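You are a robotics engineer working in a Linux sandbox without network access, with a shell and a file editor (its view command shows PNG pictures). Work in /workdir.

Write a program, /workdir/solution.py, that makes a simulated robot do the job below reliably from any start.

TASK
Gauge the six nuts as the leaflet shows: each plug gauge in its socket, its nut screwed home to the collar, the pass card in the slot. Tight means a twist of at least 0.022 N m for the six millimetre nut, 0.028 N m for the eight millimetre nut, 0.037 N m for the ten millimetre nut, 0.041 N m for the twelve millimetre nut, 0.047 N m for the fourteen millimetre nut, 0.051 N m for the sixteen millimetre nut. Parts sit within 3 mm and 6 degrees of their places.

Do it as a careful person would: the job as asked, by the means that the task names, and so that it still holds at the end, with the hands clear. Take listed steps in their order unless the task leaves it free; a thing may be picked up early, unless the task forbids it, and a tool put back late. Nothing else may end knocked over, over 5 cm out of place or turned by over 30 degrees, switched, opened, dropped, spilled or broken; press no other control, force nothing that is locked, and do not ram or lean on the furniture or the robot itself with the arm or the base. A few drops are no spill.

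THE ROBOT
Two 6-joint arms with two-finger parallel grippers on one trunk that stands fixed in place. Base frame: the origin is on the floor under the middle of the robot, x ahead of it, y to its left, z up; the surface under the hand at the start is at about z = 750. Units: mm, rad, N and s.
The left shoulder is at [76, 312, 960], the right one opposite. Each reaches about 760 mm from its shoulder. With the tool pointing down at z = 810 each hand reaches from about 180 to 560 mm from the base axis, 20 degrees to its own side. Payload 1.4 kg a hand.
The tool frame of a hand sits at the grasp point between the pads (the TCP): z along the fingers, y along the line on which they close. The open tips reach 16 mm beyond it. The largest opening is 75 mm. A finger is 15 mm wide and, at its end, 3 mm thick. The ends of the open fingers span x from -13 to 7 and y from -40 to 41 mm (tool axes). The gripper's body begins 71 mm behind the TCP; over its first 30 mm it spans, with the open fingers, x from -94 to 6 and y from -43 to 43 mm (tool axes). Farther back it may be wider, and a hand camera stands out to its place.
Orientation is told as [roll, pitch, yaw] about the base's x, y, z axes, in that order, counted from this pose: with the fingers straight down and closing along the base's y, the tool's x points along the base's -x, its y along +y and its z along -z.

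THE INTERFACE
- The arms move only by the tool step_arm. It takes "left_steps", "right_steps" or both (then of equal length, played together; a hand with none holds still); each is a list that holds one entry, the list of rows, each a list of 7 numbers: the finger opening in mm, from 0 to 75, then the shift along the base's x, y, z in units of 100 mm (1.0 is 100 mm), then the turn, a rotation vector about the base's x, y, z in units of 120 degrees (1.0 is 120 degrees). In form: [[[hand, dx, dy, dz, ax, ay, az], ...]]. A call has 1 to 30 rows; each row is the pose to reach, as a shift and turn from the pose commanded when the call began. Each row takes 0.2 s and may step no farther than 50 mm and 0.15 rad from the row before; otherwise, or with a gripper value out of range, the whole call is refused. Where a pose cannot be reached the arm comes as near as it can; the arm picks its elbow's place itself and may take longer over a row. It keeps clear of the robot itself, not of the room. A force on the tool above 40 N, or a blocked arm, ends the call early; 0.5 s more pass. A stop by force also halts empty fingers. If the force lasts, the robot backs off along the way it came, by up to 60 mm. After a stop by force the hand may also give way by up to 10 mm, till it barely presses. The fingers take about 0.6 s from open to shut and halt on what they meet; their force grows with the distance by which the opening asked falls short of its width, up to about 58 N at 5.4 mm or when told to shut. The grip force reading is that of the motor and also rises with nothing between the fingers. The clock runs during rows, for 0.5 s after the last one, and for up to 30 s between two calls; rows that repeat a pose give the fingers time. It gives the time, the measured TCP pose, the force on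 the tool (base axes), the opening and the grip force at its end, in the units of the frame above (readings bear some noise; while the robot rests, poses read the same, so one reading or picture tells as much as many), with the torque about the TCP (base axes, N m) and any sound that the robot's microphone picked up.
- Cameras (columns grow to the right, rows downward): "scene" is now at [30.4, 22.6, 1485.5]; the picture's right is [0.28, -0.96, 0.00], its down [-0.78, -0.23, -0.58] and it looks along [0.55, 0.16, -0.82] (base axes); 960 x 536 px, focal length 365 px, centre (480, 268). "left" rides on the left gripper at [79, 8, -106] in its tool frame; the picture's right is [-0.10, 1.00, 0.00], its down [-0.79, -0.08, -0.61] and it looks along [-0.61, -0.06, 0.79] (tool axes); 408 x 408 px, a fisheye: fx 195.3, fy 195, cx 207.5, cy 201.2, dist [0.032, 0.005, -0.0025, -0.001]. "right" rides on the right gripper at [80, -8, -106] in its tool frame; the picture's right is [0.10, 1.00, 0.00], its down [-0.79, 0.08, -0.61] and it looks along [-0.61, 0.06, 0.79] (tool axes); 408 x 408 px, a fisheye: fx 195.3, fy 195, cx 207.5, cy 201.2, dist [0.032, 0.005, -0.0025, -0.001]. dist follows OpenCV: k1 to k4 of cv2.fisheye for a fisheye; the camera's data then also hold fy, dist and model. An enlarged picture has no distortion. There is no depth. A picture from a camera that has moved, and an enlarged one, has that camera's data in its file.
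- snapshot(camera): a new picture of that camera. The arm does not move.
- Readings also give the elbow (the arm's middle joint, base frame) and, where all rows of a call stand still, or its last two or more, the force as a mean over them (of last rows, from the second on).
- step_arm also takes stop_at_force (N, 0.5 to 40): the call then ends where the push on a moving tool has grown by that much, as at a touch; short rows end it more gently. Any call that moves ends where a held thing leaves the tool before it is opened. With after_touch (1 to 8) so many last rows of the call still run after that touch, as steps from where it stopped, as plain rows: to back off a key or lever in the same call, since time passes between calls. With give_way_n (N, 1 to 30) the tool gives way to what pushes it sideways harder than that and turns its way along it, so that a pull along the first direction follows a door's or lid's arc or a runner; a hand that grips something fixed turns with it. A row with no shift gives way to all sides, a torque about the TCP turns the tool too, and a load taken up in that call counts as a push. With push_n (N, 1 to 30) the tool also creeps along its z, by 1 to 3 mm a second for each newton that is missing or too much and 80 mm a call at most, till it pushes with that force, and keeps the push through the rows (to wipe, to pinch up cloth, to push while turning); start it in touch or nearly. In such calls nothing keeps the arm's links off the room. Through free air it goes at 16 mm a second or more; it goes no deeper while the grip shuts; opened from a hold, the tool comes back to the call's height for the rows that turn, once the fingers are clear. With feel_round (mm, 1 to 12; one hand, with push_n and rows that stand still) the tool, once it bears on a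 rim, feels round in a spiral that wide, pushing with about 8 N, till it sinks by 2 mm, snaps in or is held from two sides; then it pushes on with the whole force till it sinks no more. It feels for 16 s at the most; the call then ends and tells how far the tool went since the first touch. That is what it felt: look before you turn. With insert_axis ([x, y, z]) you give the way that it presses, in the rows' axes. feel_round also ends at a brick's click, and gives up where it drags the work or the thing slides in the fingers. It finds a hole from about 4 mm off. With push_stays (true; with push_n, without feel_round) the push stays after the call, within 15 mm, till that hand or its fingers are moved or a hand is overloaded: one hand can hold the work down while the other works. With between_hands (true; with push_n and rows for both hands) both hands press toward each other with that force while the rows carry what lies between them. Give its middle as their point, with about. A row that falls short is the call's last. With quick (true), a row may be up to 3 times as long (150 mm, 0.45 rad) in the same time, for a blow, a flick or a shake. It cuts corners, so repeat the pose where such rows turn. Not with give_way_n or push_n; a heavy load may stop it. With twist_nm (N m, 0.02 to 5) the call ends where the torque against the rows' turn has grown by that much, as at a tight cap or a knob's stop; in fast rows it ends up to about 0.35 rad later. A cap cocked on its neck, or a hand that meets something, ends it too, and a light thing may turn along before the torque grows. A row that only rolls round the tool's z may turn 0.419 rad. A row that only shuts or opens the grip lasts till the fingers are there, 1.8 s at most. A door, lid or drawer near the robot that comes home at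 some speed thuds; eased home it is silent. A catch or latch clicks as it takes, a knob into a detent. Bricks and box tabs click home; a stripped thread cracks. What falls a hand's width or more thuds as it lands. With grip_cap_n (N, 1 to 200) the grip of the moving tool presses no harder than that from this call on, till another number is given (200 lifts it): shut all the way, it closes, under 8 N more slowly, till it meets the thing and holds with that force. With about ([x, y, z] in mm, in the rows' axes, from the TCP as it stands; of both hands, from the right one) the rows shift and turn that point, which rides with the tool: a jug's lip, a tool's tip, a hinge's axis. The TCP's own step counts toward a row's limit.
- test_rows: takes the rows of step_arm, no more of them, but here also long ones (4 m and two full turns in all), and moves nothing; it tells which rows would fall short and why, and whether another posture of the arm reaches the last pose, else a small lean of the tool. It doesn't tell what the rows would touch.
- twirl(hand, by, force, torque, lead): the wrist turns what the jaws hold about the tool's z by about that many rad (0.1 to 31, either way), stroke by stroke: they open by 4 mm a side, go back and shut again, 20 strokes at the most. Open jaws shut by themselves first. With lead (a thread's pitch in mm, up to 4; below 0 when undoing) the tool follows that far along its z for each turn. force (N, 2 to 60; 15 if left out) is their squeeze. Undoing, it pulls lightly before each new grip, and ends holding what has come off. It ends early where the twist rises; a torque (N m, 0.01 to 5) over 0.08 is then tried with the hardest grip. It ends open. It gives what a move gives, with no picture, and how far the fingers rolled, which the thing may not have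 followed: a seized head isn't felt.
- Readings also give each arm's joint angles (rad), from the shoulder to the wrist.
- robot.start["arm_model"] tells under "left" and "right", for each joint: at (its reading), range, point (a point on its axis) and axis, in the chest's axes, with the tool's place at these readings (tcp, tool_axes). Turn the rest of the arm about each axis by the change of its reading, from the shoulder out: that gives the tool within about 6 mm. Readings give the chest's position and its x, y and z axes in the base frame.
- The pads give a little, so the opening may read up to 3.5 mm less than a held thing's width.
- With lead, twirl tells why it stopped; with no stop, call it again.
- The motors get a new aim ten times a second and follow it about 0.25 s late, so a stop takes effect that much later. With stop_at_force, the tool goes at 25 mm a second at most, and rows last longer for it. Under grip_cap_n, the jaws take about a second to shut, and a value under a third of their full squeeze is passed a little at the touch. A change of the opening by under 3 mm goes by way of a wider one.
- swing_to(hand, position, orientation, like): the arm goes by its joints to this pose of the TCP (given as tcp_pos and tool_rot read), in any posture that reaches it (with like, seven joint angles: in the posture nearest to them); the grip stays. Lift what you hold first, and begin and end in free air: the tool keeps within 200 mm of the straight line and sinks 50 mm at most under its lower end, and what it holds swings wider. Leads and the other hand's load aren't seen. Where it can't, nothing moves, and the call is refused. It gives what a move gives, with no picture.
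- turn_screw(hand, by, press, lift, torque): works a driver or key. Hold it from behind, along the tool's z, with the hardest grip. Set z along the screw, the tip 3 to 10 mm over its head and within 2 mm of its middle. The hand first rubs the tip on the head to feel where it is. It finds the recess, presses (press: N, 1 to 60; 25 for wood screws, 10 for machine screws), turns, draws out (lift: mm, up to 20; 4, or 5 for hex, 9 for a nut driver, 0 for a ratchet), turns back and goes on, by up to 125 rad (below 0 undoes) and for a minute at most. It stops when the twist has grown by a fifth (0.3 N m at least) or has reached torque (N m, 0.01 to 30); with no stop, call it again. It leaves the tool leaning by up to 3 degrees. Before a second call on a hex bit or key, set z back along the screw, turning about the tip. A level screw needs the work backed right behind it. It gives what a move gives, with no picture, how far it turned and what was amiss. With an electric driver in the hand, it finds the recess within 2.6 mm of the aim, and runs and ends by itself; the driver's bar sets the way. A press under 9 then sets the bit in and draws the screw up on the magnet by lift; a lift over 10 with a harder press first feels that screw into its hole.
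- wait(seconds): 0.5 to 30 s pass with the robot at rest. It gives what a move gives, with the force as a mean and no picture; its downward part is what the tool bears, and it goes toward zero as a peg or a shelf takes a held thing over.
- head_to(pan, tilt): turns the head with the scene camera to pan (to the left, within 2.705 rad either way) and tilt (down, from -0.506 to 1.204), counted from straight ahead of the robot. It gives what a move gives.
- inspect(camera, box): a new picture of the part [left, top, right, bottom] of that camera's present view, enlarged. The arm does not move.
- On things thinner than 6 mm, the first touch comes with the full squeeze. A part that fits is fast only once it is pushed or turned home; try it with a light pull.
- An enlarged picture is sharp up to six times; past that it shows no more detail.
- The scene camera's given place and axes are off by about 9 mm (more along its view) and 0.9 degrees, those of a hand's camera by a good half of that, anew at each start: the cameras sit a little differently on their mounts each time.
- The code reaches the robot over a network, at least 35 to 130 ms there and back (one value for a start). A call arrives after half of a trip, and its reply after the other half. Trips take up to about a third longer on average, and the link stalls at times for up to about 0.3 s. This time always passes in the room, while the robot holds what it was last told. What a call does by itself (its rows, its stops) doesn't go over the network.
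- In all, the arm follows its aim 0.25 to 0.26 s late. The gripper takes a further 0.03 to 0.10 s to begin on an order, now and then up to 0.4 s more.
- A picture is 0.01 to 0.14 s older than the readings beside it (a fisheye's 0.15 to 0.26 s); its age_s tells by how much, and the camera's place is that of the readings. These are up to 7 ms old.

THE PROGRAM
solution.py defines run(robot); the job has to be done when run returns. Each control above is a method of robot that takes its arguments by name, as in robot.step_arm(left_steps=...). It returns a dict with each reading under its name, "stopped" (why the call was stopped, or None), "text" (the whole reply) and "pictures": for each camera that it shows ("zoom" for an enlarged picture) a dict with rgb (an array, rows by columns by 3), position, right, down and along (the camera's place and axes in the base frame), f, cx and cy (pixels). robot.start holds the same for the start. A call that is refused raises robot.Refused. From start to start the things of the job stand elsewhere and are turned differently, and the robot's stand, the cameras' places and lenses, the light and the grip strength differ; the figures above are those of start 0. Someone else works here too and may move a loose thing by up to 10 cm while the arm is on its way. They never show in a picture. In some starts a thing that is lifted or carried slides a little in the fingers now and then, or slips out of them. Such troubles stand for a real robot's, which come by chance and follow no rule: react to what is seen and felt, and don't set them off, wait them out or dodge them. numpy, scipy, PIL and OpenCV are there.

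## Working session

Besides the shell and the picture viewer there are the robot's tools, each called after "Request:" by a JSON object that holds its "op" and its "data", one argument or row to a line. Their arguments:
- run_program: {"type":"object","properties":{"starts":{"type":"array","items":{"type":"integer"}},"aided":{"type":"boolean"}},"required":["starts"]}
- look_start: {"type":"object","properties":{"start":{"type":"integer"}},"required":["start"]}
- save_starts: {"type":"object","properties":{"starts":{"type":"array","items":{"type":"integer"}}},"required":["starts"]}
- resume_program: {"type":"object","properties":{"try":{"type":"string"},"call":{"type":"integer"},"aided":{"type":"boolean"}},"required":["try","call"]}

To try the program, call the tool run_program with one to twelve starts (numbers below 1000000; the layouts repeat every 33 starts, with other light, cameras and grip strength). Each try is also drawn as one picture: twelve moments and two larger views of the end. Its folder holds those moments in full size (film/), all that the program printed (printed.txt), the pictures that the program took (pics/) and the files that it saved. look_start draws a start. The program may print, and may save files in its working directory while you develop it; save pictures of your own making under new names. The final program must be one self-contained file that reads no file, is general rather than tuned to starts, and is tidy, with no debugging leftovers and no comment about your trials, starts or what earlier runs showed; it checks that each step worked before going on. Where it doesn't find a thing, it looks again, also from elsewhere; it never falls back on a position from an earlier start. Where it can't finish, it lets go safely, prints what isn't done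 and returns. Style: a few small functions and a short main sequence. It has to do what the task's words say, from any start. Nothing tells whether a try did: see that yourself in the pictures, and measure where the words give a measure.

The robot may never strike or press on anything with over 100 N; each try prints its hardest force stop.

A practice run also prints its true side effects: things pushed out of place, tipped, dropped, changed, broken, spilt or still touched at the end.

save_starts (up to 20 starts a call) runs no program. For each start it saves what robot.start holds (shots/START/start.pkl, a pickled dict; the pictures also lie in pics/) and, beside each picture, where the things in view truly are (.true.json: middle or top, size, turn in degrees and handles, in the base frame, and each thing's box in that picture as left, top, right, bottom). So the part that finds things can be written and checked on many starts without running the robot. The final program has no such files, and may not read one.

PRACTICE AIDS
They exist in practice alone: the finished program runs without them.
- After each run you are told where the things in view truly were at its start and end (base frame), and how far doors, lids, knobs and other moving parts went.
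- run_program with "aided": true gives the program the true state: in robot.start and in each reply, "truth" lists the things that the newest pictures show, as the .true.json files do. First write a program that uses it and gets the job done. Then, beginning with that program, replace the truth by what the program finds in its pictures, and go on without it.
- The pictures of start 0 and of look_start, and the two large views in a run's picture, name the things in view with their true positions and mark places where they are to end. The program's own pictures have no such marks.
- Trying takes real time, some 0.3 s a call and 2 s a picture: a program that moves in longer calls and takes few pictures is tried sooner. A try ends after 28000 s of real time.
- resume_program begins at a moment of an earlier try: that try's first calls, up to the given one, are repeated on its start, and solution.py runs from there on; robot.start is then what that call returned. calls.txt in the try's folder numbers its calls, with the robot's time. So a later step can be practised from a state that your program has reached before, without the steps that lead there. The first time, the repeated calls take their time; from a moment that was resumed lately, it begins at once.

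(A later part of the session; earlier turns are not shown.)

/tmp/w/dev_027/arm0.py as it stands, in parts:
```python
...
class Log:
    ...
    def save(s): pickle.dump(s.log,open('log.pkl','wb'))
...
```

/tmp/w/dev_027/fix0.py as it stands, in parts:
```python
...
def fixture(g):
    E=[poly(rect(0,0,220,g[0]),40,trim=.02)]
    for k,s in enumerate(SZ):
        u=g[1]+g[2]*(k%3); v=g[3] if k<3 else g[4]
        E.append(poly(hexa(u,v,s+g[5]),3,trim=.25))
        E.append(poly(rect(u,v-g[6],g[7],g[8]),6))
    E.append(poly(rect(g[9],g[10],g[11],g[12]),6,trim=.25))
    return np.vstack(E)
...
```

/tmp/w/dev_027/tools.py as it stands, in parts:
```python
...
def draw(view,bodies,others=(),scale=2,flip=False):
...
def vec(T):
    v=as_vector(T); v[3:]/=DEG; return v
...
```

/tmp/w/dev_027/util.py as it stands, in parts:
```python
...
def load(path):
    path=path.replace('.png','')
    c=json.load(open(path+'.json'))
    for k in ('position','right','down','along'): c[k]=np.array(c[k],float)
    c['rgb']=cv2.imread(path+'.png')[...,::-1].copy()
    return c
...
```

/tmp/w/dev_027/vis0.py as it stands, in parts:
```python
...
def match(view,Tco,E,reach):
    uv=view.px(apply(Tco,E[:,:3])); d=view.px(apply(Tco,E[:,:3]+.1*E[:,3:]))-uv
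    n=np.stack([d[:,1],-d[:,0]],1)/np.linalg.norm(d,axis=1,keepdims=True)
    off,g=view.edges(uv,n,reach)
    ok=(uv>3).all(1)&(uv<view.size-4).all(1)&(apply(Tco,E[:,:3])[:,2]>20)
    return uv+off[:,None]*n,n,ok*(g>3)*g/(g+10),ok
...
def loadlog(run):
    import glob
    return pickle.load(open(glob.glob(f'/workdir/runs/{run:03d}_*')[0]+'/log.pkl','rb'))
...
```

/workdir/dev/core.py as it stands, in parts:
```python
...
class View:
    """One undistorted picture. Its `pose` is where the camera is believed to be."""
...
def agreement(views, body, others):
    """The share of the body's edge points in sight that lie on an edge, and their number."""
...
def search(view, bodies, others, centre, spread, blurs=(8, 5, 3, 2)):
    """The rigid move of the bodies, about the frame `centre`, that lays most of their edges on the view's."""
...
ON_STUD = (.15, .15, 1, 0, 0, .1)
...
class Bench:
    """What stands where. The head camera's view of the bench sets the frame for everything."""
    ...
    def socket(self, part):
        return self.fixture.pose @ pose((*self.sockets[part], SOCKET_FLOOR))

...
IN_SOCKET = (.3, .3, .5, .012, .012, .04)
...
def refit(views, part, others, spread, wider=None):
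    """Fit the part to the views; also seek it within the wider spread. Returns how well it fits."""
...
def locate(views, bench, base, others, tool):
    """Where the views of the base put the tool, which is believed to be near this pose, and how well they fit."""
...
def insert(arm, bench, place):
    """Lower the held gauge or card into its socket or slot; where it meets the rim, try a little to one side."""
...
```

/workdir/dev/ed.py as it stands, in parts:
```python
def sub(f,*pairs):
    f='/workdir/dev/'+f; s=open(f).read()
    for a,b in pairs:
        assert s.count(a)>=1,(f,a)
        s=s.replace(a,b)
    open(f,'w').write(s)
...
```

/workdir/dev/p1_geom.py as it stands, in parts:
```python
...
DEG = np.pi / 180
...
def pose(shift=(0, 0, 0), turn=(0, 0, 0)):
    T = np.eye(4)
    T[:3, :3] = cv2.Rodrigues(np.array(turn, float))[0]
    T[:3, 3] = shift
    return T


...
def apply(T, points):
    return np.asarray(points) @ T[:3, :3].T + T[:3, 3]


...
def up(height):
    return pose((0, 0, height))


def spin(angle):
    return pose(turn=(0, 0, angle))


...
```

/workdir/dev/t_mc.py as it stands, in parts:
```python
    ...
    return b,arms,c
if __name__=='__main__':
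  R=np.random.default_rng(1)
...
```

```bash
mkdir -p /tmp/w && cat > /tmp/w/o311.py <<'E'
import sys,json; sys.path.insert(0,'/workdir/dev')
from tools import *
from PIL import Image
D='/workdir/runs/029_start311/pics/'
def pic(n):
    j=json.load(open(f'{D}{n}_zoom.json')); j['rgb']=np.array(Image.open(f'{D}{n}_zoom.png').convert('RGB')); return View(j)
def world():
    b=Bench(None); b.fixture.pose=pose((538,-40,750),(0,0,-90*DEG))
    for s,g in b.gauges.items(): g.pose=b.socket(g); b.fitted.append(g)
    for s,y in ((12,-10),(14,29),(16,-90)):
        n=b.nuts[s]; n.pose=pose(apply(b.gauges[s].pose,(0,0,68)),(0,0,y*DEG)); b.fitted.append(n)
    n=b.nuts[6]; n.pose=pose(apply(b.gauges[6].pose,(0,0,74)),(0,0,-22*DEG)); b.fitted.append(n)
    return b
if __name__=='__main__':
  ims=[]
  for a,c in ((1337,1338),(1345,1346),(1358,1359),(1374,1375),(1391,1392)):
    b=world(); V=[pic(a),pic(c)]
    for v in V: v.on_hand=inv(V[0].pose)@v.pose
    T=V[0].pose; best=None
    for k in range(6):
        V[0].pose=T
        mv=search(V[0],[b.fixture],b.things,T@up(130),np.repeat((10,.04),3),(9,5,3,2)); 
        seen,q=locate(V,b,b.fixture,b.things,inv(mv)@T)
        if best is None or q>best[0]: best=q,seen
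        if q>.85: break
    for v in V: v.pose=best[1]@v.on_hand
    g,n=b.gauges[6],b.nuts[6]
    print(a,'fixture q',best[0],'gauge',agreement(V,g,b.things),'nut at truth',agreement(V,n,b.things))
    ims.append(draw(V[1],[b.fixture,g,n],b.things,1.5))
    g0,n0=g.pose,n.pose
    q=refit(V,n,b.things,ON_STUD); print('  nut alone',round(q,2),vec(inv(n0)@n.pose)); n.pose=n0
    q=refit(V,g,b.things,IN_SOCKET); print('  gauge',round(q,2),vec(inv(g0)@g.pose),'top',apply(g.pose,(0,0,75)))
    n.pose=g.pose@inv(g0)@n0; q=refit(V,n,b.things,ON_STUD,(.2,.2,3,0,0,.3)); print('  nut on it',round(q,2),vec(inv(n0)@n.pose))
    ims.append(draw(V[1],[b.fixture,g,n],b.things,1.5))
  ims=[cv2.resize(i,(400,400)) for i in ims]
  cv2.imwrite('/tmp/w/o311.png',np.vstack([np.hstack(ims[0::2]),np.hstack(ims[1::2])]))
E
cd /tmp/w; python3 o311.py
```

```text
1337 fixture q 0.8802816901408451 gauge (np.float64(0.6056338028169014), 142) nut at truth (np.float64(0.44396551724137934), 232)
  nut alone 0.47 [ 0.08 -0.16 -0.17  0.    0.    3.03]
  gauge 0.68 [-0.14  0.06  0.28 -0.42  0.36 -0.8 ] top [516.6   39.66 832.27]
  nut on it 0.89 [ 0.56 -0.38  8.42  0.18  0.53 -1.37]
1345 fixture q 0.875 gauge (np.float64(0.8356164383561644), 146) nut at truth (np.float64(0.8448275862068966), 232)
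  nut alone 0.88 [-0.06  0.13 -0.13  0.    0.   -0.61]
  gauge 0.87 [-0.12 -0.04 -0.15  0.18 -0.02 -0.31] top [515.73  40.15 831.85]
  nut on it 0.88 [-0.3   0.04 -0.02  0.05 -0.17 -0.34]
1358 fixture q 0.9136960600375235 gauge (np.float64(0.78125), 128) nut at truth (np.float64(0.7136363636363636), 220)
  nut alone 0.79 [-0.16 -0.14 -0.87  0.    0.    0.71]
  gauge 0.8 [-0.04 -0.03 -0.04  0.23 -0.05  0.55] top [515.67  40.11 831.96]
  nut on it 0.79 [-0.37 -0.03 -0.61  0.04 -0.23 -0.1 ]
1374 fixture q 0.9157303370786517 gauge (np.float64(0.8125), 128) nut at truth (np.float64(0.65), 220)
  nut alone 0.79 [-0.2  -0.18 -0.85  0.    0.    0.42]
  gauge 0.84 [-0.04 -0.06 -0.06  0.21 -0.09  0.76] top [515.67  40.16 831.94]
  nut on it 0.8 [-0.44 -0.04 -0.56 -0.01 -0.23 -0.29]
1391 fixture q 0.920303605313093 gauge (np.float64(0.8046875), 128) nut at truth (np.float64(0.6681818181818182), 220)
  nut alone 0.79 [-0.16 -0.14 -0.83  0.    0.    0.58]
  gauge 0.84 [-0.04 -0.04 -0.04  0.2  -0.07  0.78] top [515.7   40.13 831.96]
  nut on it 0.8 [-0.38 -0.03 -0.6   0.01 -0.21 -0.29]
```

View /tmp/w/o311.png

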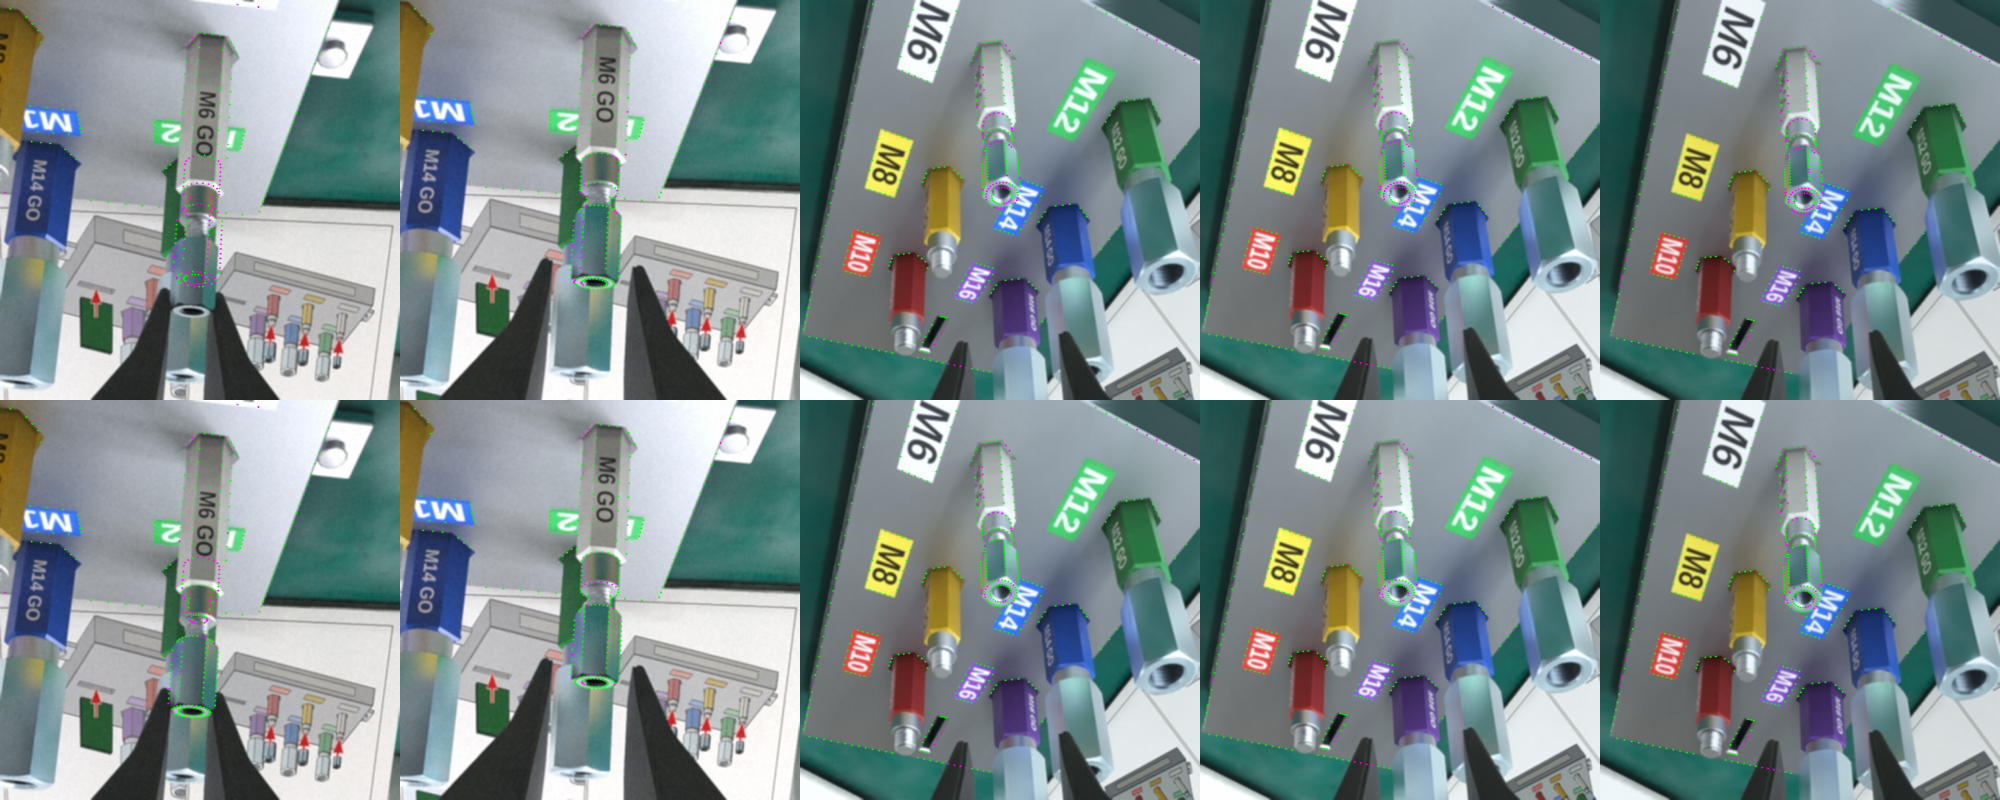

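```bash
cd /workdir/runs; ls 027_start23 | head -30 | tr '\n' ' '; echo; python3 - <<'E'
import glob,re,numpy as np
# per run: first sights after PLAN for screw_home (nut fitted) -> quality; and drift of gauge middle
for d in sorted(glob.glob('027_start*')+glob.glob('025_start*')):
    L=open(d+'/dbg.txt').read().split('\n')
    out=[];last={};arm=None
    pos={}
    for i,l in enumerate(L):
        m=re.match(r'\d+ PLAN (M\d+) nut (\w+)',l)
        if m:
            if m[1] in last:
                q=[re.search(r'q([\d.]+)',x)[1] for x in L[i:i+12] if f'refit {m[1]} nut' in x][:2]
                out.append(f"{m[1]}{'*' if last[m[1]]!=m[2] else ''}:{'/'.join(q)}")
            last[m[1]]=m[2]
        m=re.search(r'refit (M\d+) gauge q([\d.]+) \[(.*?)\] at \[(.*?)\]',l)
        if m and last: pos.setdefault(m[1],[]).append([float(x) for x in m[4].split()])
    print(d,' '.join(out),'| spread',' '.join('%s %.1f'%(k,np.ptp(np.array(v)[:,:2],axis=0).max()) for k,v in pos.items()))
E
```

```text
calls.txt ck.txt ck_M10ga.pkl ck_M10nu.pkl ck_M12ga.pkl ck_M12nu.pkl ck_M14ga.pkl ck_M14nu.pkl ck_M16ga.pkl ck_M16nu.pkl ck_M6gau.pkl ck_M6nut.pkl ck_M8gau.pkl ck_M8nut.pkl ck_fixtu.pkl ck_passc.pkl dbg.txt film film.png log.pkl pics printed.txt solution.py 
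025_start45 M12:0.86/0.87 M14*:0.85/0.87 M16:0.79/0.79 M6*:0.79/0.77 M8*:0.79/0.80 M10*:0.80/0.79 | spread M12 0.9 M14 1.0 M16 0.7 M6 0.9 M8 0.7 M10 0.6
025_start46 M12:0.88/0.87 M14*:0.89/0.87 M16:0.83/0.80 M6*:0.74/0.83 M8*:0.78/0.84 M10*:0.82/0.83 | spread M12 0.5 M14 0.5 M16 0.7 M6 0.8 M8 0.9 M10 0.8
025_start47  | spread 
025_start48 M12:0.74/0.80 M14:0.78/0.77 M16:0.80/0.83 M6:0.82/0.81 M8:0.84/0.86 M10:0.91/0.88 | spread M12 0.7 M14 0.8 M16 0.7 M6 0.7 M8 0.5 M10 0.4
025_start49 M12:0.82/0.87 M14:0.85/0.87 M16:0.77/0.80 M6:0.86/0.84 M8:0.87/0.81 M10:0.85/0.88 | spread M12 0.7 M14 0.9 M16 0.7 M6 0.6 M8 0.8 M10 0.6
025_start50 M12*:0.87/0.91 M14:0.77/0.79 M16:0.73/0.74 M6*:0.85/0.86 M8:0.82/0.79 M10:0.82/0.85 | spread M12 1.4 M14 1.0 M16 0.8 M6 0.8 M8 0.8 M10 0.6
025_start51 M12*:0.90/0.90 M14:0.80/0.81 M16:0.79/0.77 M6*:0.81/0.83 M8*:0.85/0.80 M10:0.92/0.86 | spread M12 0.8 M14 0.7 M16 0.7 M6 0.7 M8 0.7 M10 0.5
025_start52 M12*:0.51/0.54 M14*:0.80/0.81 M16:0.76/0.77 M6*:0.81/0.88 M8*:0.80/0.82 M10*:0.83/0.79 | spread M12 0.9 M14 0.6 M16 0.7 M6 0.6 M8 0.5 M10 0.9
025_start53 M12:0.84/0.82 M14*:0.88/0.84 M16*:0.81/0.82 M6*:0.75/0.79 M8*:0.76/0.85 M10*:0.85/0.86 | spread M12 0.7 M14 0.4 M16 1.0 M6 0.5 M8 0.9 M10 0.8
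025_start54  | spread 
025_start55 M12*:0.87/0.84 M14:0.85/0.86 M16:0.85/0.82 M6*:0.65/0.79 M8*:0.85/0.81 M10*:0.79/0.81 | spread M12 0.8 M14 0.8 M16 0.7 M6 0.5 M8 0.5 M10 0.6
027_start23 M12:0.87/0.82 M14:0.83/0.84 M16:0.81/0.80 M6*:0.85/0.84 M8:0.69/0.85 M8:0.93/0.92 M10:0.94/0.89 | spread M12 0.5 M14 0.6 M16 0.5 M6 0.6 M8 0.5 M10 0.8
027_start24 M12:0.79/0.83 M14:0.78/0.75 M16*:0.76/0.78 M6:0.72/0.79 M8*:0.64/0.76 M8*:0.89/0.92 M10*:0.90/0.91 | spread M12 0.6 M14 0.7 M16 0.5 M6 0.6 M8 0.4 M10 0.7
027_start25 M12:0.88/0.85 M14*:0.88/0.85 M16:0.80/0.80 M6*:0.75/0.83 M8:0.83/0.91 M10*:0.86/0.88 | spread M12 1.2 M14 0.7 M16 0.5 M6 0.8 M8 0.8 M10 0.9
027_start26 M12*:0.93/0.90 M14*:0.90/0.90 M16:0.80/0.81 M6*:0.80/0.85 M8*:0.86/0.87 M10*:0.90/0.89 | spread M12 0.7 M14 0.9 M16 0.6 M6 0.8 M8 0.6 M10 0.7
027_start27 M12:0.89/0.87 M14:0.81/0.82 M16:0.82/0.84 M6*:0.79/0.80 M8:0.91/0.89 M10:0.92/0.90 | spread M12 0.6 M14 0.6 M16 0.4 M6 0.5 M8 0.3 M10 0.6
027_start28 M12*:0.81/0.87 M14:0.83/0.83 M16:0.73/0.77 M6:0.77/0.75 M6*:0.59/0.77 M8*:0.85/0.82 M10:0.92/0.90 | spread M12 0.6 M14 0.5 M16 0.6 M6 0.7 M8 0.5 M10 0.6
027_start29 M12:0.82/0.82 M14*:0.83/0.88 M16:0.74/0.76 M6*:0.75/0.80 M8:0.55/0.74 M8*:0.74/0.86 M10*:0.88/0.89 | spread M12 0.8 M14 0.8 M16 0.6 M6 0.8 M8 0.7 M10 0.8
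027_start30 M12*:0.90/0.86 M14:0.85/0.84 M16:0.82/0.81 M6*:0.80/0.86 M8:0.69/0.80 M8:0.88/0.89 M10:0.93/0.88 | spread M12 0.9 M14 0.6 M16 0.9 M6 0.6 M8 0.3 M10 0.9
027_start31 M12*:0.89/0.88 M14:0.80/0.82 M16:0.83/0.85 M6*:0.86/0.92 M8:0.84/0.87 M10:0.92/0.86 | spread M12 0.8 M14 0.3 M16 0.5 M6 0.7 M8 0.5 M10 0.4
027_start32 M12*:0.86/0.86 M14*:0.86/0.85 M16:0.85/0.85 M6*:0.81/0.80 M8*:0.78/0.85 M8*:0.76/0.85 M10*:0.93/0.89 | spread M12 0.4 M14 0.7 M16 0.7 M6 0.8 M8 0.7 M10 0.8
027_start47 M12*:0.82/0.85 M14*:0.84/0.87 M16:0.82/0.81 M6*:0.77/0.83 M8*:0.81/0.79 M10:0.95/0.85 | spread M12 0.6 M14 1.0 M16 0.6 M6 0.7 M8 0.7 M10 0.5
027_start50 M12*:0.88/0.89 M14:0.77/0.78 M16:0.79/0.77 M6*:0.88/0.87 M8:0.79/0.71 M10:0.85/0.85 | spread M12 1.1 M14 0.8 M16 0.8 M6 0.9 M8 0.5 M10 1.1
```

```bash
cd /workdir/runs; python3 - <<'E'
from PIL import Image, ImageDraw
import glob,os
s=310
F=sorted(glob.glob(f'029_start{s}/pics/*.png'),key=lambda f:int(os.path.basename(f).split('_')[0]))
print(len(F),[os.path.basename(f).split('_')[0] for f in F[84:140]])
G=[f for f in F if 380<int(os.path.basename(f).split('_')[0])<760][1::2]
W=Image.new('RGB',(2000,1000))
for i,f in enumerate(G[:32]):
    im=Image.open(f).convert('RGB'); im.thumbnail((250,250)); ImageDraw.Draw(im).text((3,3),f'{os.path.basename(f)}',fill='yellow'); W.paste(im,(250*(i%8),250*(i//8)))
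W.save('/tmp/w/f310.png')
E
```

```text
279 ['421', '428', '429', '433', '434', '439', '440', '469', '470', '500', '501', '528', '529', '534', '535', '549', '550', '556', '557', '566', '567', '573', '574', '584', '585', '591', '592', '612', '613', '620', '621', '631', '632', '636', '637', '648', '649', '677', '678', '707', '708', '726', '727', '734', '735', '740', '741', '756', '757', '764', '765', '772', '773', '782', '783', '787']
```

View /tmp/w/f310.png

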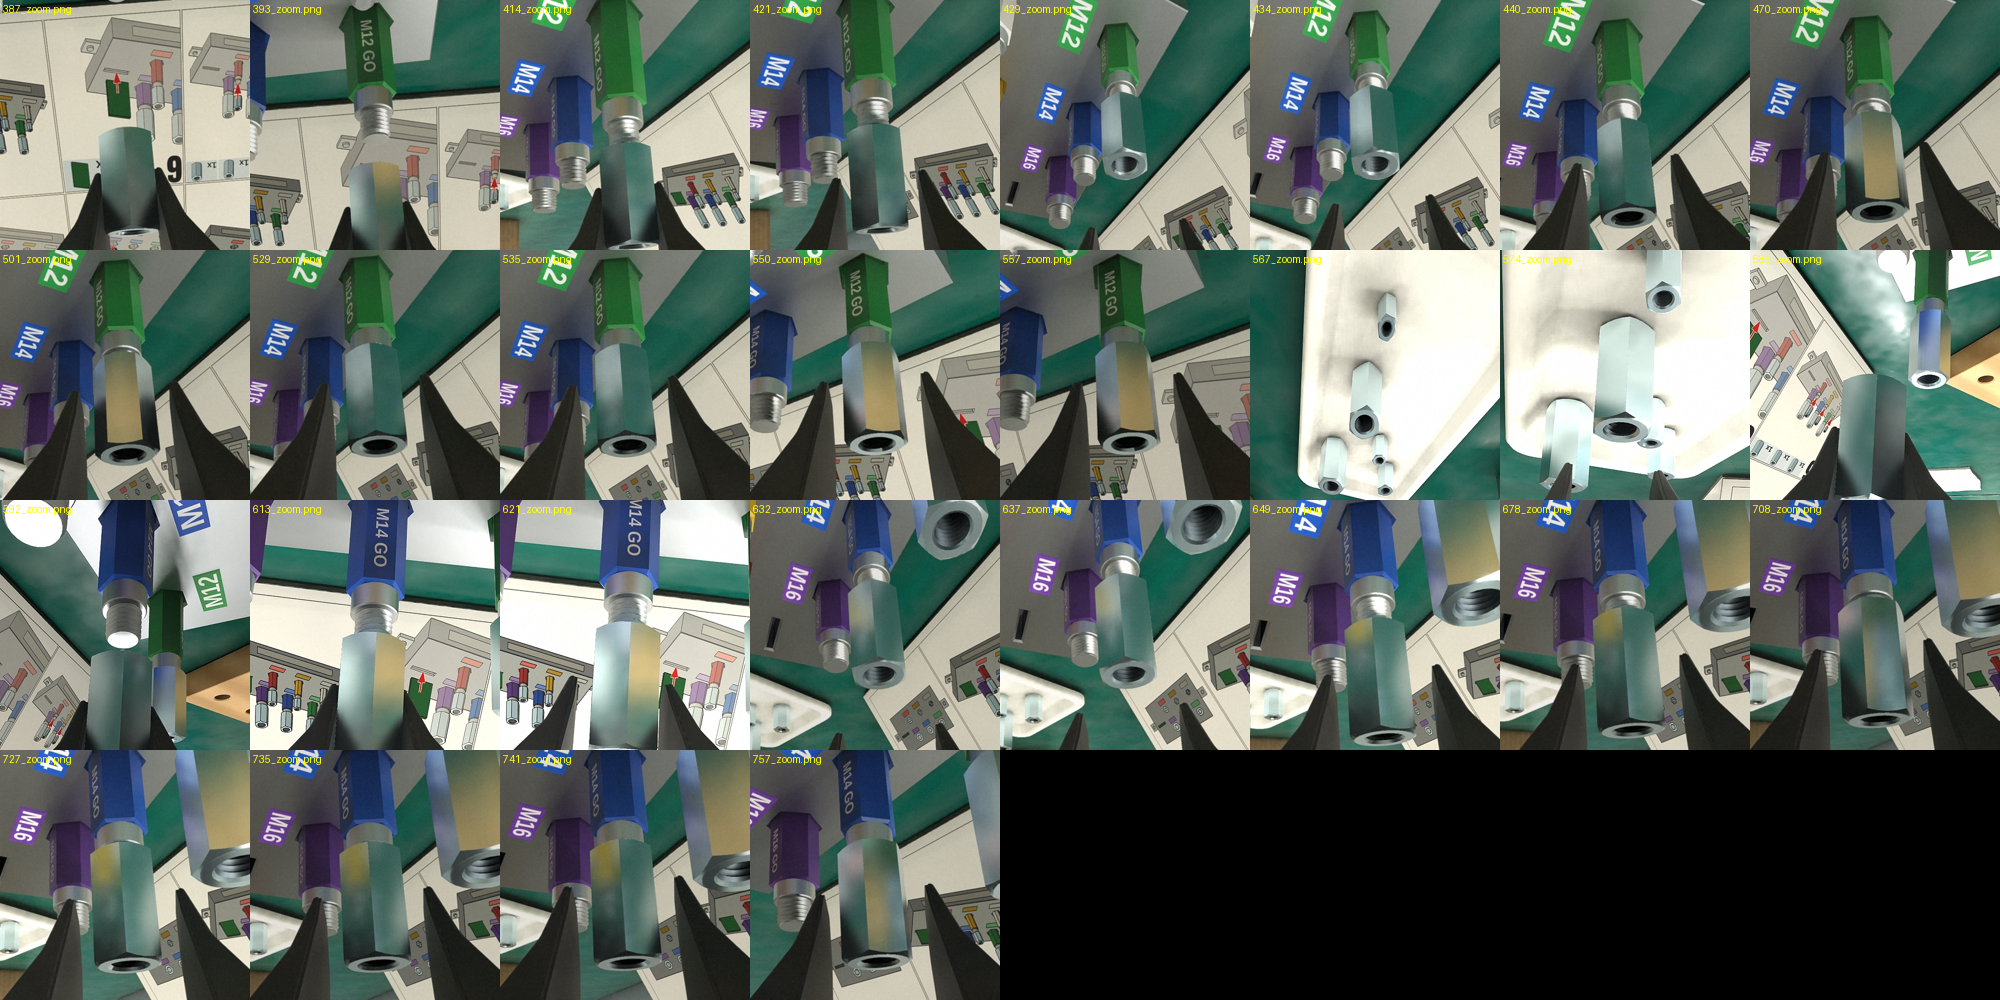

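```bash
cd /workdir/runs; n=$(grep -n "PLAN M12 nut" 025_start52/dbg.txt | tail -1 | cut -d: -f1); sed -n "$((n-22)),$((n+22))p" 025_start52/dbg.txt | cut -c1-170; cat > /tmp/w/o310.py <<'E'
import sys,json; sys.path.insert(0,'/workdir/dev')
from tools import *
from PIL import Image
D='/workdir/runs/029_start310/pics/'
def pic(n):
    j=json.load(open(f'{D}{n}_zoom.json')); j['rgb']=np.array(Image.open(f'{D}{n}_zoom.png').convert('RGB')); return View(j)
def world():
    b=Bench(None); b.fixture.pose=pose((488,10,750),(0,0,-90*DEG))
    for s,g in b.gauges.items(): g.pose=b.socket(g); b.fitted.append(g)
    return b
ims=[]
for a,c in ((528,529),(534,535),(549,550),(556,557)):
    b=world(); V=[pic(a),pic(c)]
    for v in V: v.on_hand=inv(V[0].pose)@v.pose
    T=V[0].pose; best=None
    for k in range(6):
        V[0].pose=T
        mv=search(V[0],[b.fixture],b.things,T@up(130),np.repeat((10,.04),3),(9,5,3,2)); 
        seen,q=locate(V,b,b.fixture,b.things,inv(mv)@T)
        if best is None or q>best[0]: best=q,seen
        if q>.85: break
    for v in V: v.pose=best[1]@v.on_hand
    g=b.gauges[12]; g0=g.pose
    print(a,'fixture q',round(best[0],2))
    for y in (-9,-6,-3,0,3):
        g.pose=g0@spin(y*DEG); q=refit(V,g,b.things,IN_SOCKET); print('   from',y,round(q,2),vec(inv(g0)@g.pose))
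    ims.append(draw(V[1],[b.fixture,g],b.things,1.5))
cv2.imwrite('/tmp/w/o310.png',np.hstack([cv2.resize(i,(500,500)) for i in ims]))
E
python3 /tmp/w/o310.py
```

```text
358   rise 35 [-1.1 0.2 -1.1 0.1 0.0 0.1] gap 18.8
362     refit M12 nut q0.86 [-0.1 1.5 -0.1 -0.1 0.3 -0.0] at [533.1 80.8 913.0] 
362   sight r fixture [3.3 -4.4 3.2 0.4 1.0 -0.4] q1.00 n131
363   settle 1 [-1.0 -0.5 -1.4 -0.6 0.2 0.2] trim [1.8 -4.6 -7.0 -1.4 -0.4 1.9]
366     refit M12 nut q0.98 [-0.0 0.2 -0.1 -0.0 -0.1 -0.0] at [529.6 82.6 863.6] 
366   sight r fixture [0.3 0.0 0.1 -0.0 -0.0 -0.0] q1.00 n145
366     refit M12 gauge q0.88 [0.1 0.0 0.3 -0.0 0.0 -0.4] at [531.1 83.5 796.5] 
372   settle 6 [-0.3 0.5 -0.5 -0.1 0.2 0.0] trim [-0.4 -4.1 -0.2 -9.2 2.4 -0.1]
381   lower 9 [0.8 1.5 1.4 0.9 -0.5 0.0] lag [1.0 0.5 -8.3]
386   rise 6 [-0.8 0.9 -0.1 0.1 0.3 0.3] gap 18.8
389     refit M12 nut q0.85 [0.4 -0.8 0.4 -0.1 2.9 0.2] at [533.9 82.8 857.8] 
389   sight r fixture [0.2 0.4 0.2 -0.3 0.1 -0.1] q0.88 n131
389     refit M12 gauge q0.51 [0.1 -0.0 -0.3 0.3 0.4 0.3] at [531.4 83.1 796.1] 
389     refit M12 gauge q0.79 [0.1 0.1 -1.0 0.3 0.9 0.1] at [531.7 83.1 801.1] 
392   lower 3 [-0.4 0.7 0.4 0.3 0.1 0.3] lag [3.3 0.9 4.6]
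392   IS_CAUGHT 1.0
394   grip (29,) gap 28.6 [1.1 1.0 4.1 0.5 -0.5 -0.1]
397   sight r fixture [-0.1 0.5 -0.4 -0.1 0.0 -0.0] q0.88 n124
397     refit M12 gauge q0.85 [0.0 0.0 -0.3 -0.0 -0.2 -0.2] at [531.0 83.6 796.2] 
397     refit M12 nut q0.78 [0.3 -0.4 6.3 0.0 0.0 -2.2] at [531.1 83.3 858.5] 
397   THREAD_LEFT 15.7
400   rise 25 [0.1 -0.3 0.7 0.1 -0.4 -0.0] gap 28.6
403 PLAN M12 nut left lean 24 h 22 calls 3 t 396.8
407   sight l fixture [-0.1 1.9 -1.3 0.0 0.2 0.2] q0.91 n419
407     refit M12 nut q0.51 [0.0 0.1 -0.7 -0.0 0.0 1.1] at [531.2 83.4 857.8] 
410   settle 3 [-0.4 0.1 -0.1 0.2 -0.1 -0.1] trim [1.4 1.4 6.7 -1.3 -0.2 -0.1]
413   sight l fixture [-0.2 -0.5 -0.4 -0.0 -0.0 0.1] q0.81 n402
413     refit M12 nut q0.54 [-0.0 -0.0 -1.2 0.0 0.0 0.5] at [531.2 83.4 856.7] 
416   settle 2 [-0.2 -0.2 -0.8 0.0 -0.1 0.0] trim [1.0 12.2 -8.7 3.6 -1.7 0.9]
419   sight l fixture [0.2 -0.5 -0.4 -0.0 0.0 0.0] q0.87 n381
419     refit M12 gauge q0.82 [0.0 0.0 -0.0 -0.4 -0.2 0.4] at [531.1 84.0 796.1] 
419     refit M12 nut q0.85 [0.4 -0.2 -3.4 -0.0 0.0 0.1] at [531.0 84.1 853.2] 
419   THREAD_LEFT 10.45
421   stroke 0 start [0.8 1.3 -4.1 0.1 0.6 -0.0] end [-0.4 0.5 -3.6 0.4 0.2 0.6] [18.8] [0.01] False
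423   stroke 0 start [0.5 0.9 0.8 -0.2 -0.2 -0.1] end [-0.5 -2.0 -0.9 0.1 -0.0 0.0] [18.8] [-0.02] False
425   stroke 0 start [1.6 0.0 0.5 -0.2 -0.2 0.2] end [-0.8 -0.3 -2.2 0.2 0.1 -0.0] [18.8] [0.0] False
427   stroke 0 start [0.9 1.8 1.6 0.3 -0.1 0.1] end [0.1 -0.2 -2.1 0.2 0.1 0.2] [18.8] [0.03] False
429   stroke 0 start [-0.3 0.8 0.1 0.1 -0.0 0.1] end [-0.0 -1.1 -0.8 -0.1 -0.2 0.1] [18.8] [0.04] False
431   stroke 0 start [0.9 1.0 -0.5 0.0 -0.1 0.0] end [-0.5 0.6 -2.4 0.3 0.3 0.4] [18.8] [0.05] False
433   stroke 0 start [1.0 -0.5 1.5 0.0 -0.2 0.2] end [-1.0 1.1 -2.7 0.3 0.0 0.5] [18.8] [0.05] False
435   stroke 0 start [1.0 1.7 -0.2 -0.1 0.3 0.1] end [-0.6 -0.8 -3.2 0.5 -0.0 0.4] [18.8] [0.05] False
437   stroke 0 start [0.4 0.2 0.5 -0.0 -0.1 0.0] end [-0.9 1.2 -3.4 0.2 -0.0 0.4] [18.8] [0.06] False
439   stroke 0 start [0.2 0.5 0.7 0.0 -0.1 0.2] end [-1.2 -0.9 -1.5 0.2 0.1 0.3] [18.8] [0.03] False
441   stroke 0 start [-0.5 2.0 -1.0 -0.1 0.1 0.1] end [-0.5 -0.0 -1.8 0.3 0.2 0.4] [18.8] [0.05] False
443   stroke 0 start [1.9 1.4 -0.2 0.0 0.3 0.4] end [-0.5 0.6 -4.9 0.6 0.2 0.1] [18.8] [0.03] False
528 fixture q 0.88
   from -9 0.57 [-0.08  0.03 -0.04  0.13 -0.4  -4.94]
   from -6 0.57 [-0.09  0.06 -0.03  0.14 -0.39 -4.58]
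   from -3 0.54 [-0.1   0.08 -0.05  0.13 -0.39 -4.26]
   from 0 0.54 [-0.12  0.09 -0.04  0.14 -0.39 -3.91]
   from 3 0.48 [-0.01 -0.08 -0.01  0.04 -0.4   4.4 ]
534 fixture q 0.88
   from -9 0.55 [-0.05 -0.01 -0.18  0.16 -0.54 -5.03]
   from -6 0.54 [-0.07  0.01 -0.17  0.18 -0.55 -4.65]
   from -3 0.54 [-0.08  0.03 -0.19  0.18 -0.54 -4.27]
   from 0 0.54 [-0.09  0.05 -0.21  0.17 -0.54 -3.87]
   from 3 0.43 [-0.03 -0.06 -0.2   0.18 -0.57  2.33]
549 fixture q 0.92
   from -9 0.55 [ 0.09 -0.11 -0.13  0.44 -0.09 -4.47]
   from -6 0.55 [ 0.07 -0.11 -0.11  0.45 -0.08 -4.28]
   from -3 0.54 [-0.01 -0.07 -0.15  0.45 -0.18 -2.89]
   from 0 0.52 [-0.08 -0.03 -0.18  0.45 -0.18 -1.93]
   from 3 0.48 [-0.12  0.   -0.2   0.46 -0.15 -1.02]
556 fixture q 0.92
   from -9 0.48 [ 0.01 -0.06 -0.23  0.38 -0.23 -2.63]
   from -6 0.51 [ 0.01 -0.06 -0.27  0.38 -0.28 -2.29]
   from -3 0.51 [-0.   -0.06 -0.25  0.4  -0.29 -2.04]
   from 0 0.51 [-0.   -0.07 -0.24  0.36 -0.32 -1.58]
   from 3 0.53 [ 0.02 -0.1  -0.17  0.34 -0.46 -0.86]
```

```bash
cat > /tmp/w/o311b.py <<'E'
from o311 import *
def views(a,c,b):
    V=[pic(a),pic(c)]
    for v in V: v.on_hand=inv(V[0].pose)@v.pose
    T=V[0].pose; best=None
    for k in range(6):
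        V[0].pose=T
        mv=search(V[0],[b.fixture],b.things,T@up(130),np.repeat((10,.04),3),(9,5,3,2)); 
        seen,q=locate(V,b,b.fixture,b.things,inv(mv)@T)
        if best is None or q>best[0]: best=q,seen
        if q>.85: break
    for v in V: v.pose=best[1]@v.on_hand
    return V
if __name__=='__main__':
  b=world(); V=views(1345,1346,b); L=views(1358,1359,b)
  g,n=b.gauges[6],b.nuts[6]; g0,n0=g.pose,n.pose
  for dz in (-4,-3,-2,-1,0,1,2,3,4):
    for dy in (-8,0,8):
        g.pose=g0; refit(V,g,b.things,IN_SOCKET)
        n.pose=g.pose@inv(g0)@n0@pose((0,0,dz),(0,0,dy*DEG))
        q=refit(V,n,b.things,ON_STUD,(.2,.2,3,0,0,.3)); v=vec(inv(n0)@n.pose)
        print(dz,dy,'right %.2f'%q,v[[0,1,2,5]],'left %.2f'%refit(L,n,b.things,ON_STUD))
  print('left view, by error of the stored pose')
  for e in ((0,0,2,0),(0,0,3,0),(0,0,-2,0),(0,0,-3,0),(1,0,0,0),(-1,0,0,0),(0,1,0,0),(0,-1,0,0),(1.5,0,0,0),(-1.5,0,0,0),(0,0,0,15),(0,0,0,30)):
    g.pose=g0; n.pose=pose(e[:3])@n0@spin(e[3]*DEG); print(e,'%.2f'%refit(L,n,b.things,ON_STUD))
E
cd /tmp/w; python3 o311b.py
```

```text
-4 -8 right 0.88 [-0.07  0.11 -0.12 -0.66] left 0.80
-4 0 right 0.88 [-0.11  0.09 -0.11 -0.66] left 0.80
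-4 8 right 0.88 [-0.29 -0.   -0.03 -0.7 ] left 0.80
-3 -8 right 0.88 [-0.12  0.08 -0.1  -0.67] left 0.80
-3 0 right 0.88 [-0.02  0.13 -0.14 -0.67] left 0.80
-3 8 right 0.88 [-0.45 -0.09  0.03 -0.82] left 0.79
-2 -8 right 0.88 [-0.1   0.09 -0.11 -0.66] left 0.80
-2 0 right 0.88 [-0.09  0.09 -0.11 -0.67] left 0.80
-2 8 right 0.88 [-0.02  0.13 -0.14 -0.6 ] left 0.80
-1 -8 right 0.88 [ 0.11  0.21 -0.19 -0.5 ] left 0.80
-1 0 right 0.88 [-0.21  0.04 -0.07 -0.67] left 0.80
-1 8 right 0.88 [ 0.26  0.28 -0.25 -0.51] left 0.76
0 -8 right 0.88 [-0.3   0.01 -0.03 -0.69] left 0.80
0 0 right 0.88 [-0.31  0.02 -0.03 -0.3 ] left 0.80
0 8 right 0.88 [-0.31  0.04 -0.03  0.08] left 0.80
1 -8 right 0.88 [-0.31  0.01 -0.02 -0.69] left 0.80
1 0 right 0.88 [-0.31  0.02 -0.02 -0.33] left 0.80
1 8 right 0.88 [-0.32  0.03 -0.02  0.05] left 0.80
2 -8 right 0.88 [-0.45 -0.06  0.03 -0.53] left 0.80
2 0 right 0.88 [-0.02  0.15 -0.14 -0.43] left 0.80
2 8 right 0.88 [-0.3  -0.01 -0.03 -0.75] left 0.80
3 -8 right 0.88 [-0.01  0.15 -0.15 -0.5 ] left 0.80
3 0 right 0.88 [-0.17  0.06 -0.08 -0.69] left 0.80
3 8 right 0.88 [-0.4  -0.04  0.01 -0.54] left 0.78
4 -8 right 0.88 [-0.05  0.12 -0.13 -0.67] left 0.80
4 0 right 0.88 [-0.27  0.01 -0.04 -0.71] left 0.80
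4 8 right 0.88 [-0.43 -0.06  0.02 -0.55] left 0.79
left view, by error of the stored pose
(0, 0, 2, 0) 0.72
(0, 0, 3, 0) 0.67
(0, 0, -2, 0) 0.75
(0, 0, -3, 0) 0.79
(1, 0, 0, 0) 0.67
(-1, 0, 0, 0) 0.77
(0, 1, 0, 0) 0.72
(0, -1, 0, 0) 0.72
(1.5, 0, 0, 0) 0.58
(-1.5, 0, 0, 0) 0.71
(0, 0, 0, 15) 0.80
(0, 0, 0, 30) 0.60
```

```bash
cat > /tmp/w/o311c.py <<'E'
from o311b import *
def centre_height(v,axis):
    d=v.pose[:3,:3]@np.r_[((v.size-1)/2-v.centre)/v.focal,1]; e=v.pose[:3,3]
    t=((axis[:2]-e[:2])@d[:2])/(d[:2]@d[:2]); p=e+t*d
    return p[2], norm(p[:2]-axis[:2])
for a,c,what in ((1317,1318,'stud top 832'),(1337,1338,'stud top 832'),(1345,1346,'stud top 832'),(1358,1359,'nut .6L 841.8'),(1374,1375,'nut'),(1391,1392,'nut'),(1405,1406,'nut'),(1420,1421,'nut')):
    b=world()
    if a==1317: b.nuts[6].pose=None
    V=views(a,c,b); print(c,what,V[1].size,'centre meets the axis at %.1f (miss %.1f)'%centre_height(V[1],b.gauges[6].pose[:3,3]), 'wide %.1f'%(centre_height(V[0],b.gauges[6].pose[:3,3])[0]+45))
E
cd /tmp/w; python3 o311c.py
```

```text
1318 stud top 832 [408 408] centre meets the axis at 825.9 (miss 0.3) wide 761.0
1338 stud top 832 [408 408] centre meets the axis at 827.1 (miss 0.2) wide 765.5
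1346 stud top 832 [408 408] centre meets the axis at 827.2 (miss 0.4) wide 773.7
1359 nut .6L 841.8 [408 408] centre meets the axis at 850.6 (miss 0.7) wide 925.0
1375 nut [408 408] centre meets the axis at 851.0 (miss 0.1) wide 922.1
1392 nut [408 408] centre meets the axis at 848.2 (miss 1.3) wide 923.1
1406 nut [408 408] centre meets the axis at 850.0 (miss 0.2) wide 922.7
1421 nut [408 408] centre meets the axis at 849.1 (miss 1.4) wide 923.8
```

```bash
cd /workdir/runs/029_start311; python3 - <<'E'
from PIL import Image
W=Image.new('RGB',(2100,700))
for i,n in enumerate((1318,1338,1346)):
    W.paste(Image.open(f'pics/{n}_zoom.png').convert('RGB').resize((700,700),Image.LANCZOS),(700*i,0))
W.save('/tmp/w/f311b.png')
E
```

```text
(no output)
```

View /tmp/w/f311b.png

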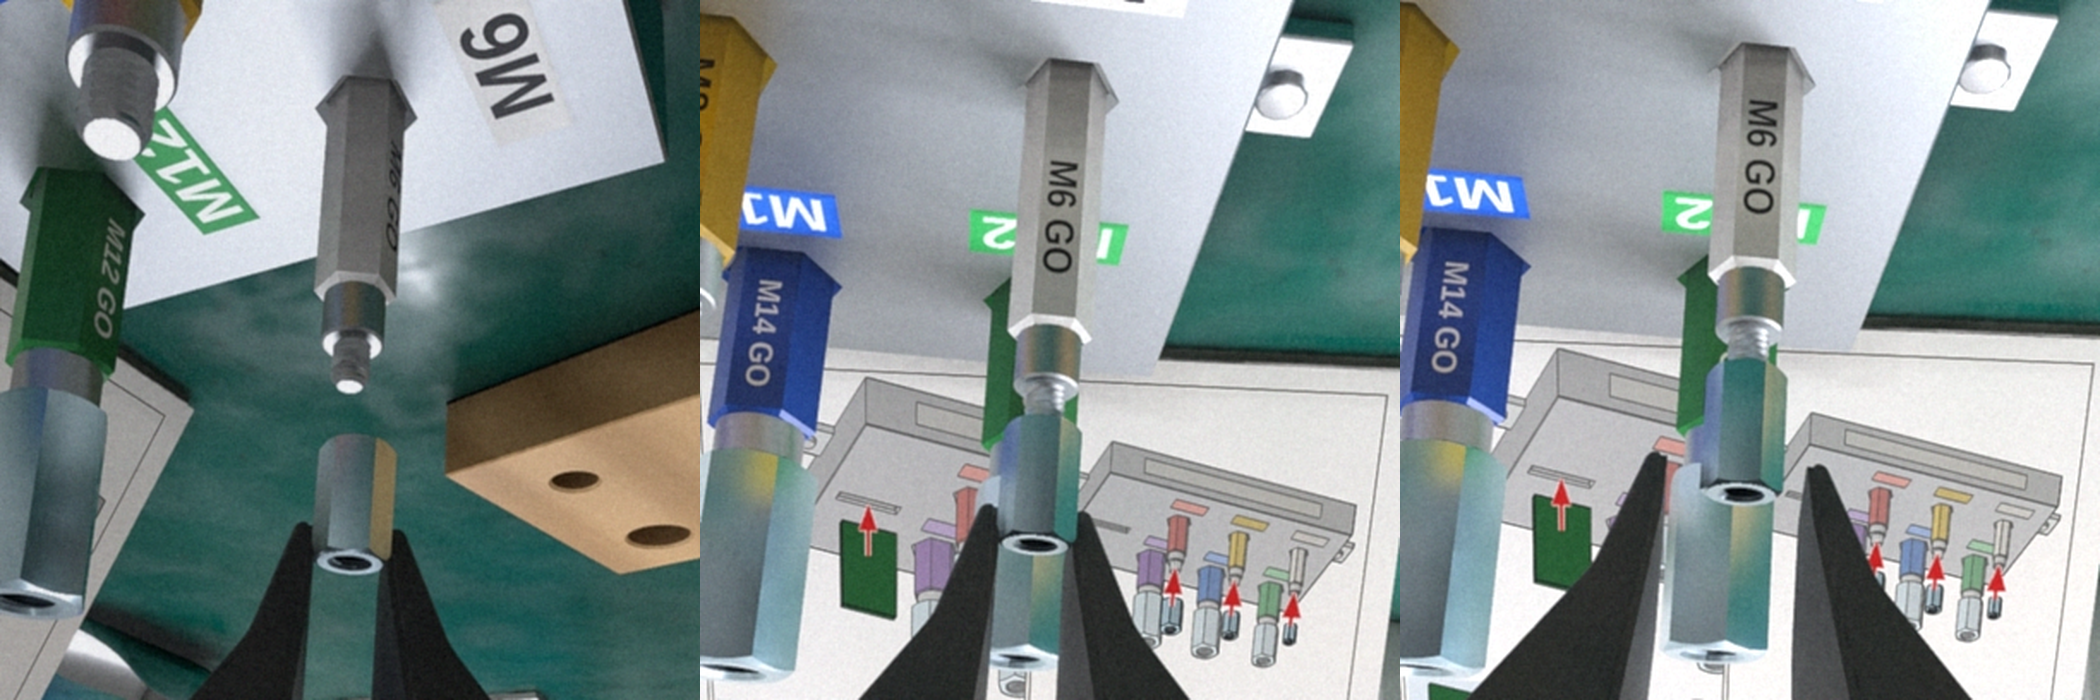

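```bash
cat > /tmp/w/o311d.py <<'E'
from o311b import *
log=loadlog(27,23); X=[];Y=[]
for n,k,r in log:
    if n=='inspect' and k['camera']!='scene' and abs(k['box'][2]-k['box'][0]-120)<1:
        p=r['pictures']['zoom']; lens=log[0][2]['pictures'][k['camera']]
        m=np.array([(k['box'][0]+k['box'][2])/2-lens['cx']+.5,(k['box'][1]+k['box'][3])/2-lens['cy']+.5])/lens['f']
        a=norm(m); t=a
        for _ in range(5): t=a/(1+.032*t*t)
        X.append(m/a*np.tan(t)); Y.append([(204-p['cx'])/p['f'],(204-p['cy'])/p['f'],p['f']])
X=np.array(X);Y=np.array(Y); o=np.argsort(X[:,1])
for i in o[::8]: print(X[i]*100,Y[i,:2]*100,Y[i,2])
c=np.polyfit(Y[:,1],X[:,1],3); print('resid',np.std(np.polyval(c,Y[:,1])-X[:,1]))
for a,cc in ((1345,1346),(1358,1359),(1374,1375),(1391,1392),(1405,1406)):
    b=world(); v=views(a,cc,b)[1]; y=((v.size-1)/2-v.centre)/v.focal
    d=v.pose[:3,:3]@np.r_[y[0],np.polyval(c,y[1]),1]; e=v.pose[:3,3]; axis=b.gauges[6].pose[:3,3]
    t=((axis[:2]-e[:2])@d[:2])/(d[:2]@d[:2]); print(cc,y,(e+t*d))
E
cd /tmp/w; python3 o311d.py
```

```text
[  4.81 -73.68] [  6.37 -88.07] 384.9
[  2.92 -60.9 ] [  3.55 -71.38] 442.0
[  1.32 -35.55] [  1.33 -40.91] 550.2
[ -1.64 -30.81] [ -2.29 -35.46] 566.5
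[  0.73 -28.69] [  0.61 -32.92] 574.2
[  1.67 -26.28] [  1.71 -30.2 ] 579.5
[ -2.39 -25.59] [ -3.14 -29.49] 580.5
[  1.17 -23.04] [  1.16 -26.43] 586.5
[  0.77 -20.38] [  0.64 -23.34] 592.0
[  0.62 -18.69] [  0.45 -21.42] 595.3
[  1.03 -16.95] [  0.97 -19.44] 598.7
[ -0.24 -14.78] [ -0.55 -16.99] 602.7
[ -0.02 -13.86] [ -0.26 -15.92] 604.4
[  0.02 -12.07] [ -0.26 -13.92] 607.9
[  0.17 -10.76] [ -0.1 -12.4] 609.7
[ 0.28 -9.3 ] [  0.03 -10.75] 612.1
[-0.12 -8.05] [-0.39 -9.34] 613.8
resid 0.0007799403465347573
1346 [ 0.   -0.22] [515.96  40.6  831.59]
1359 [-0.02 -0.39] [514.89  39.44 861.84]
1375 [-0.03 -0.38] [515.64  39.82 861.97]
1392 [-0.04 -0.39] [514.47  39.29 859.53]
1406 [-0.02 -0.38] [515.42  39.71 860.83]
```

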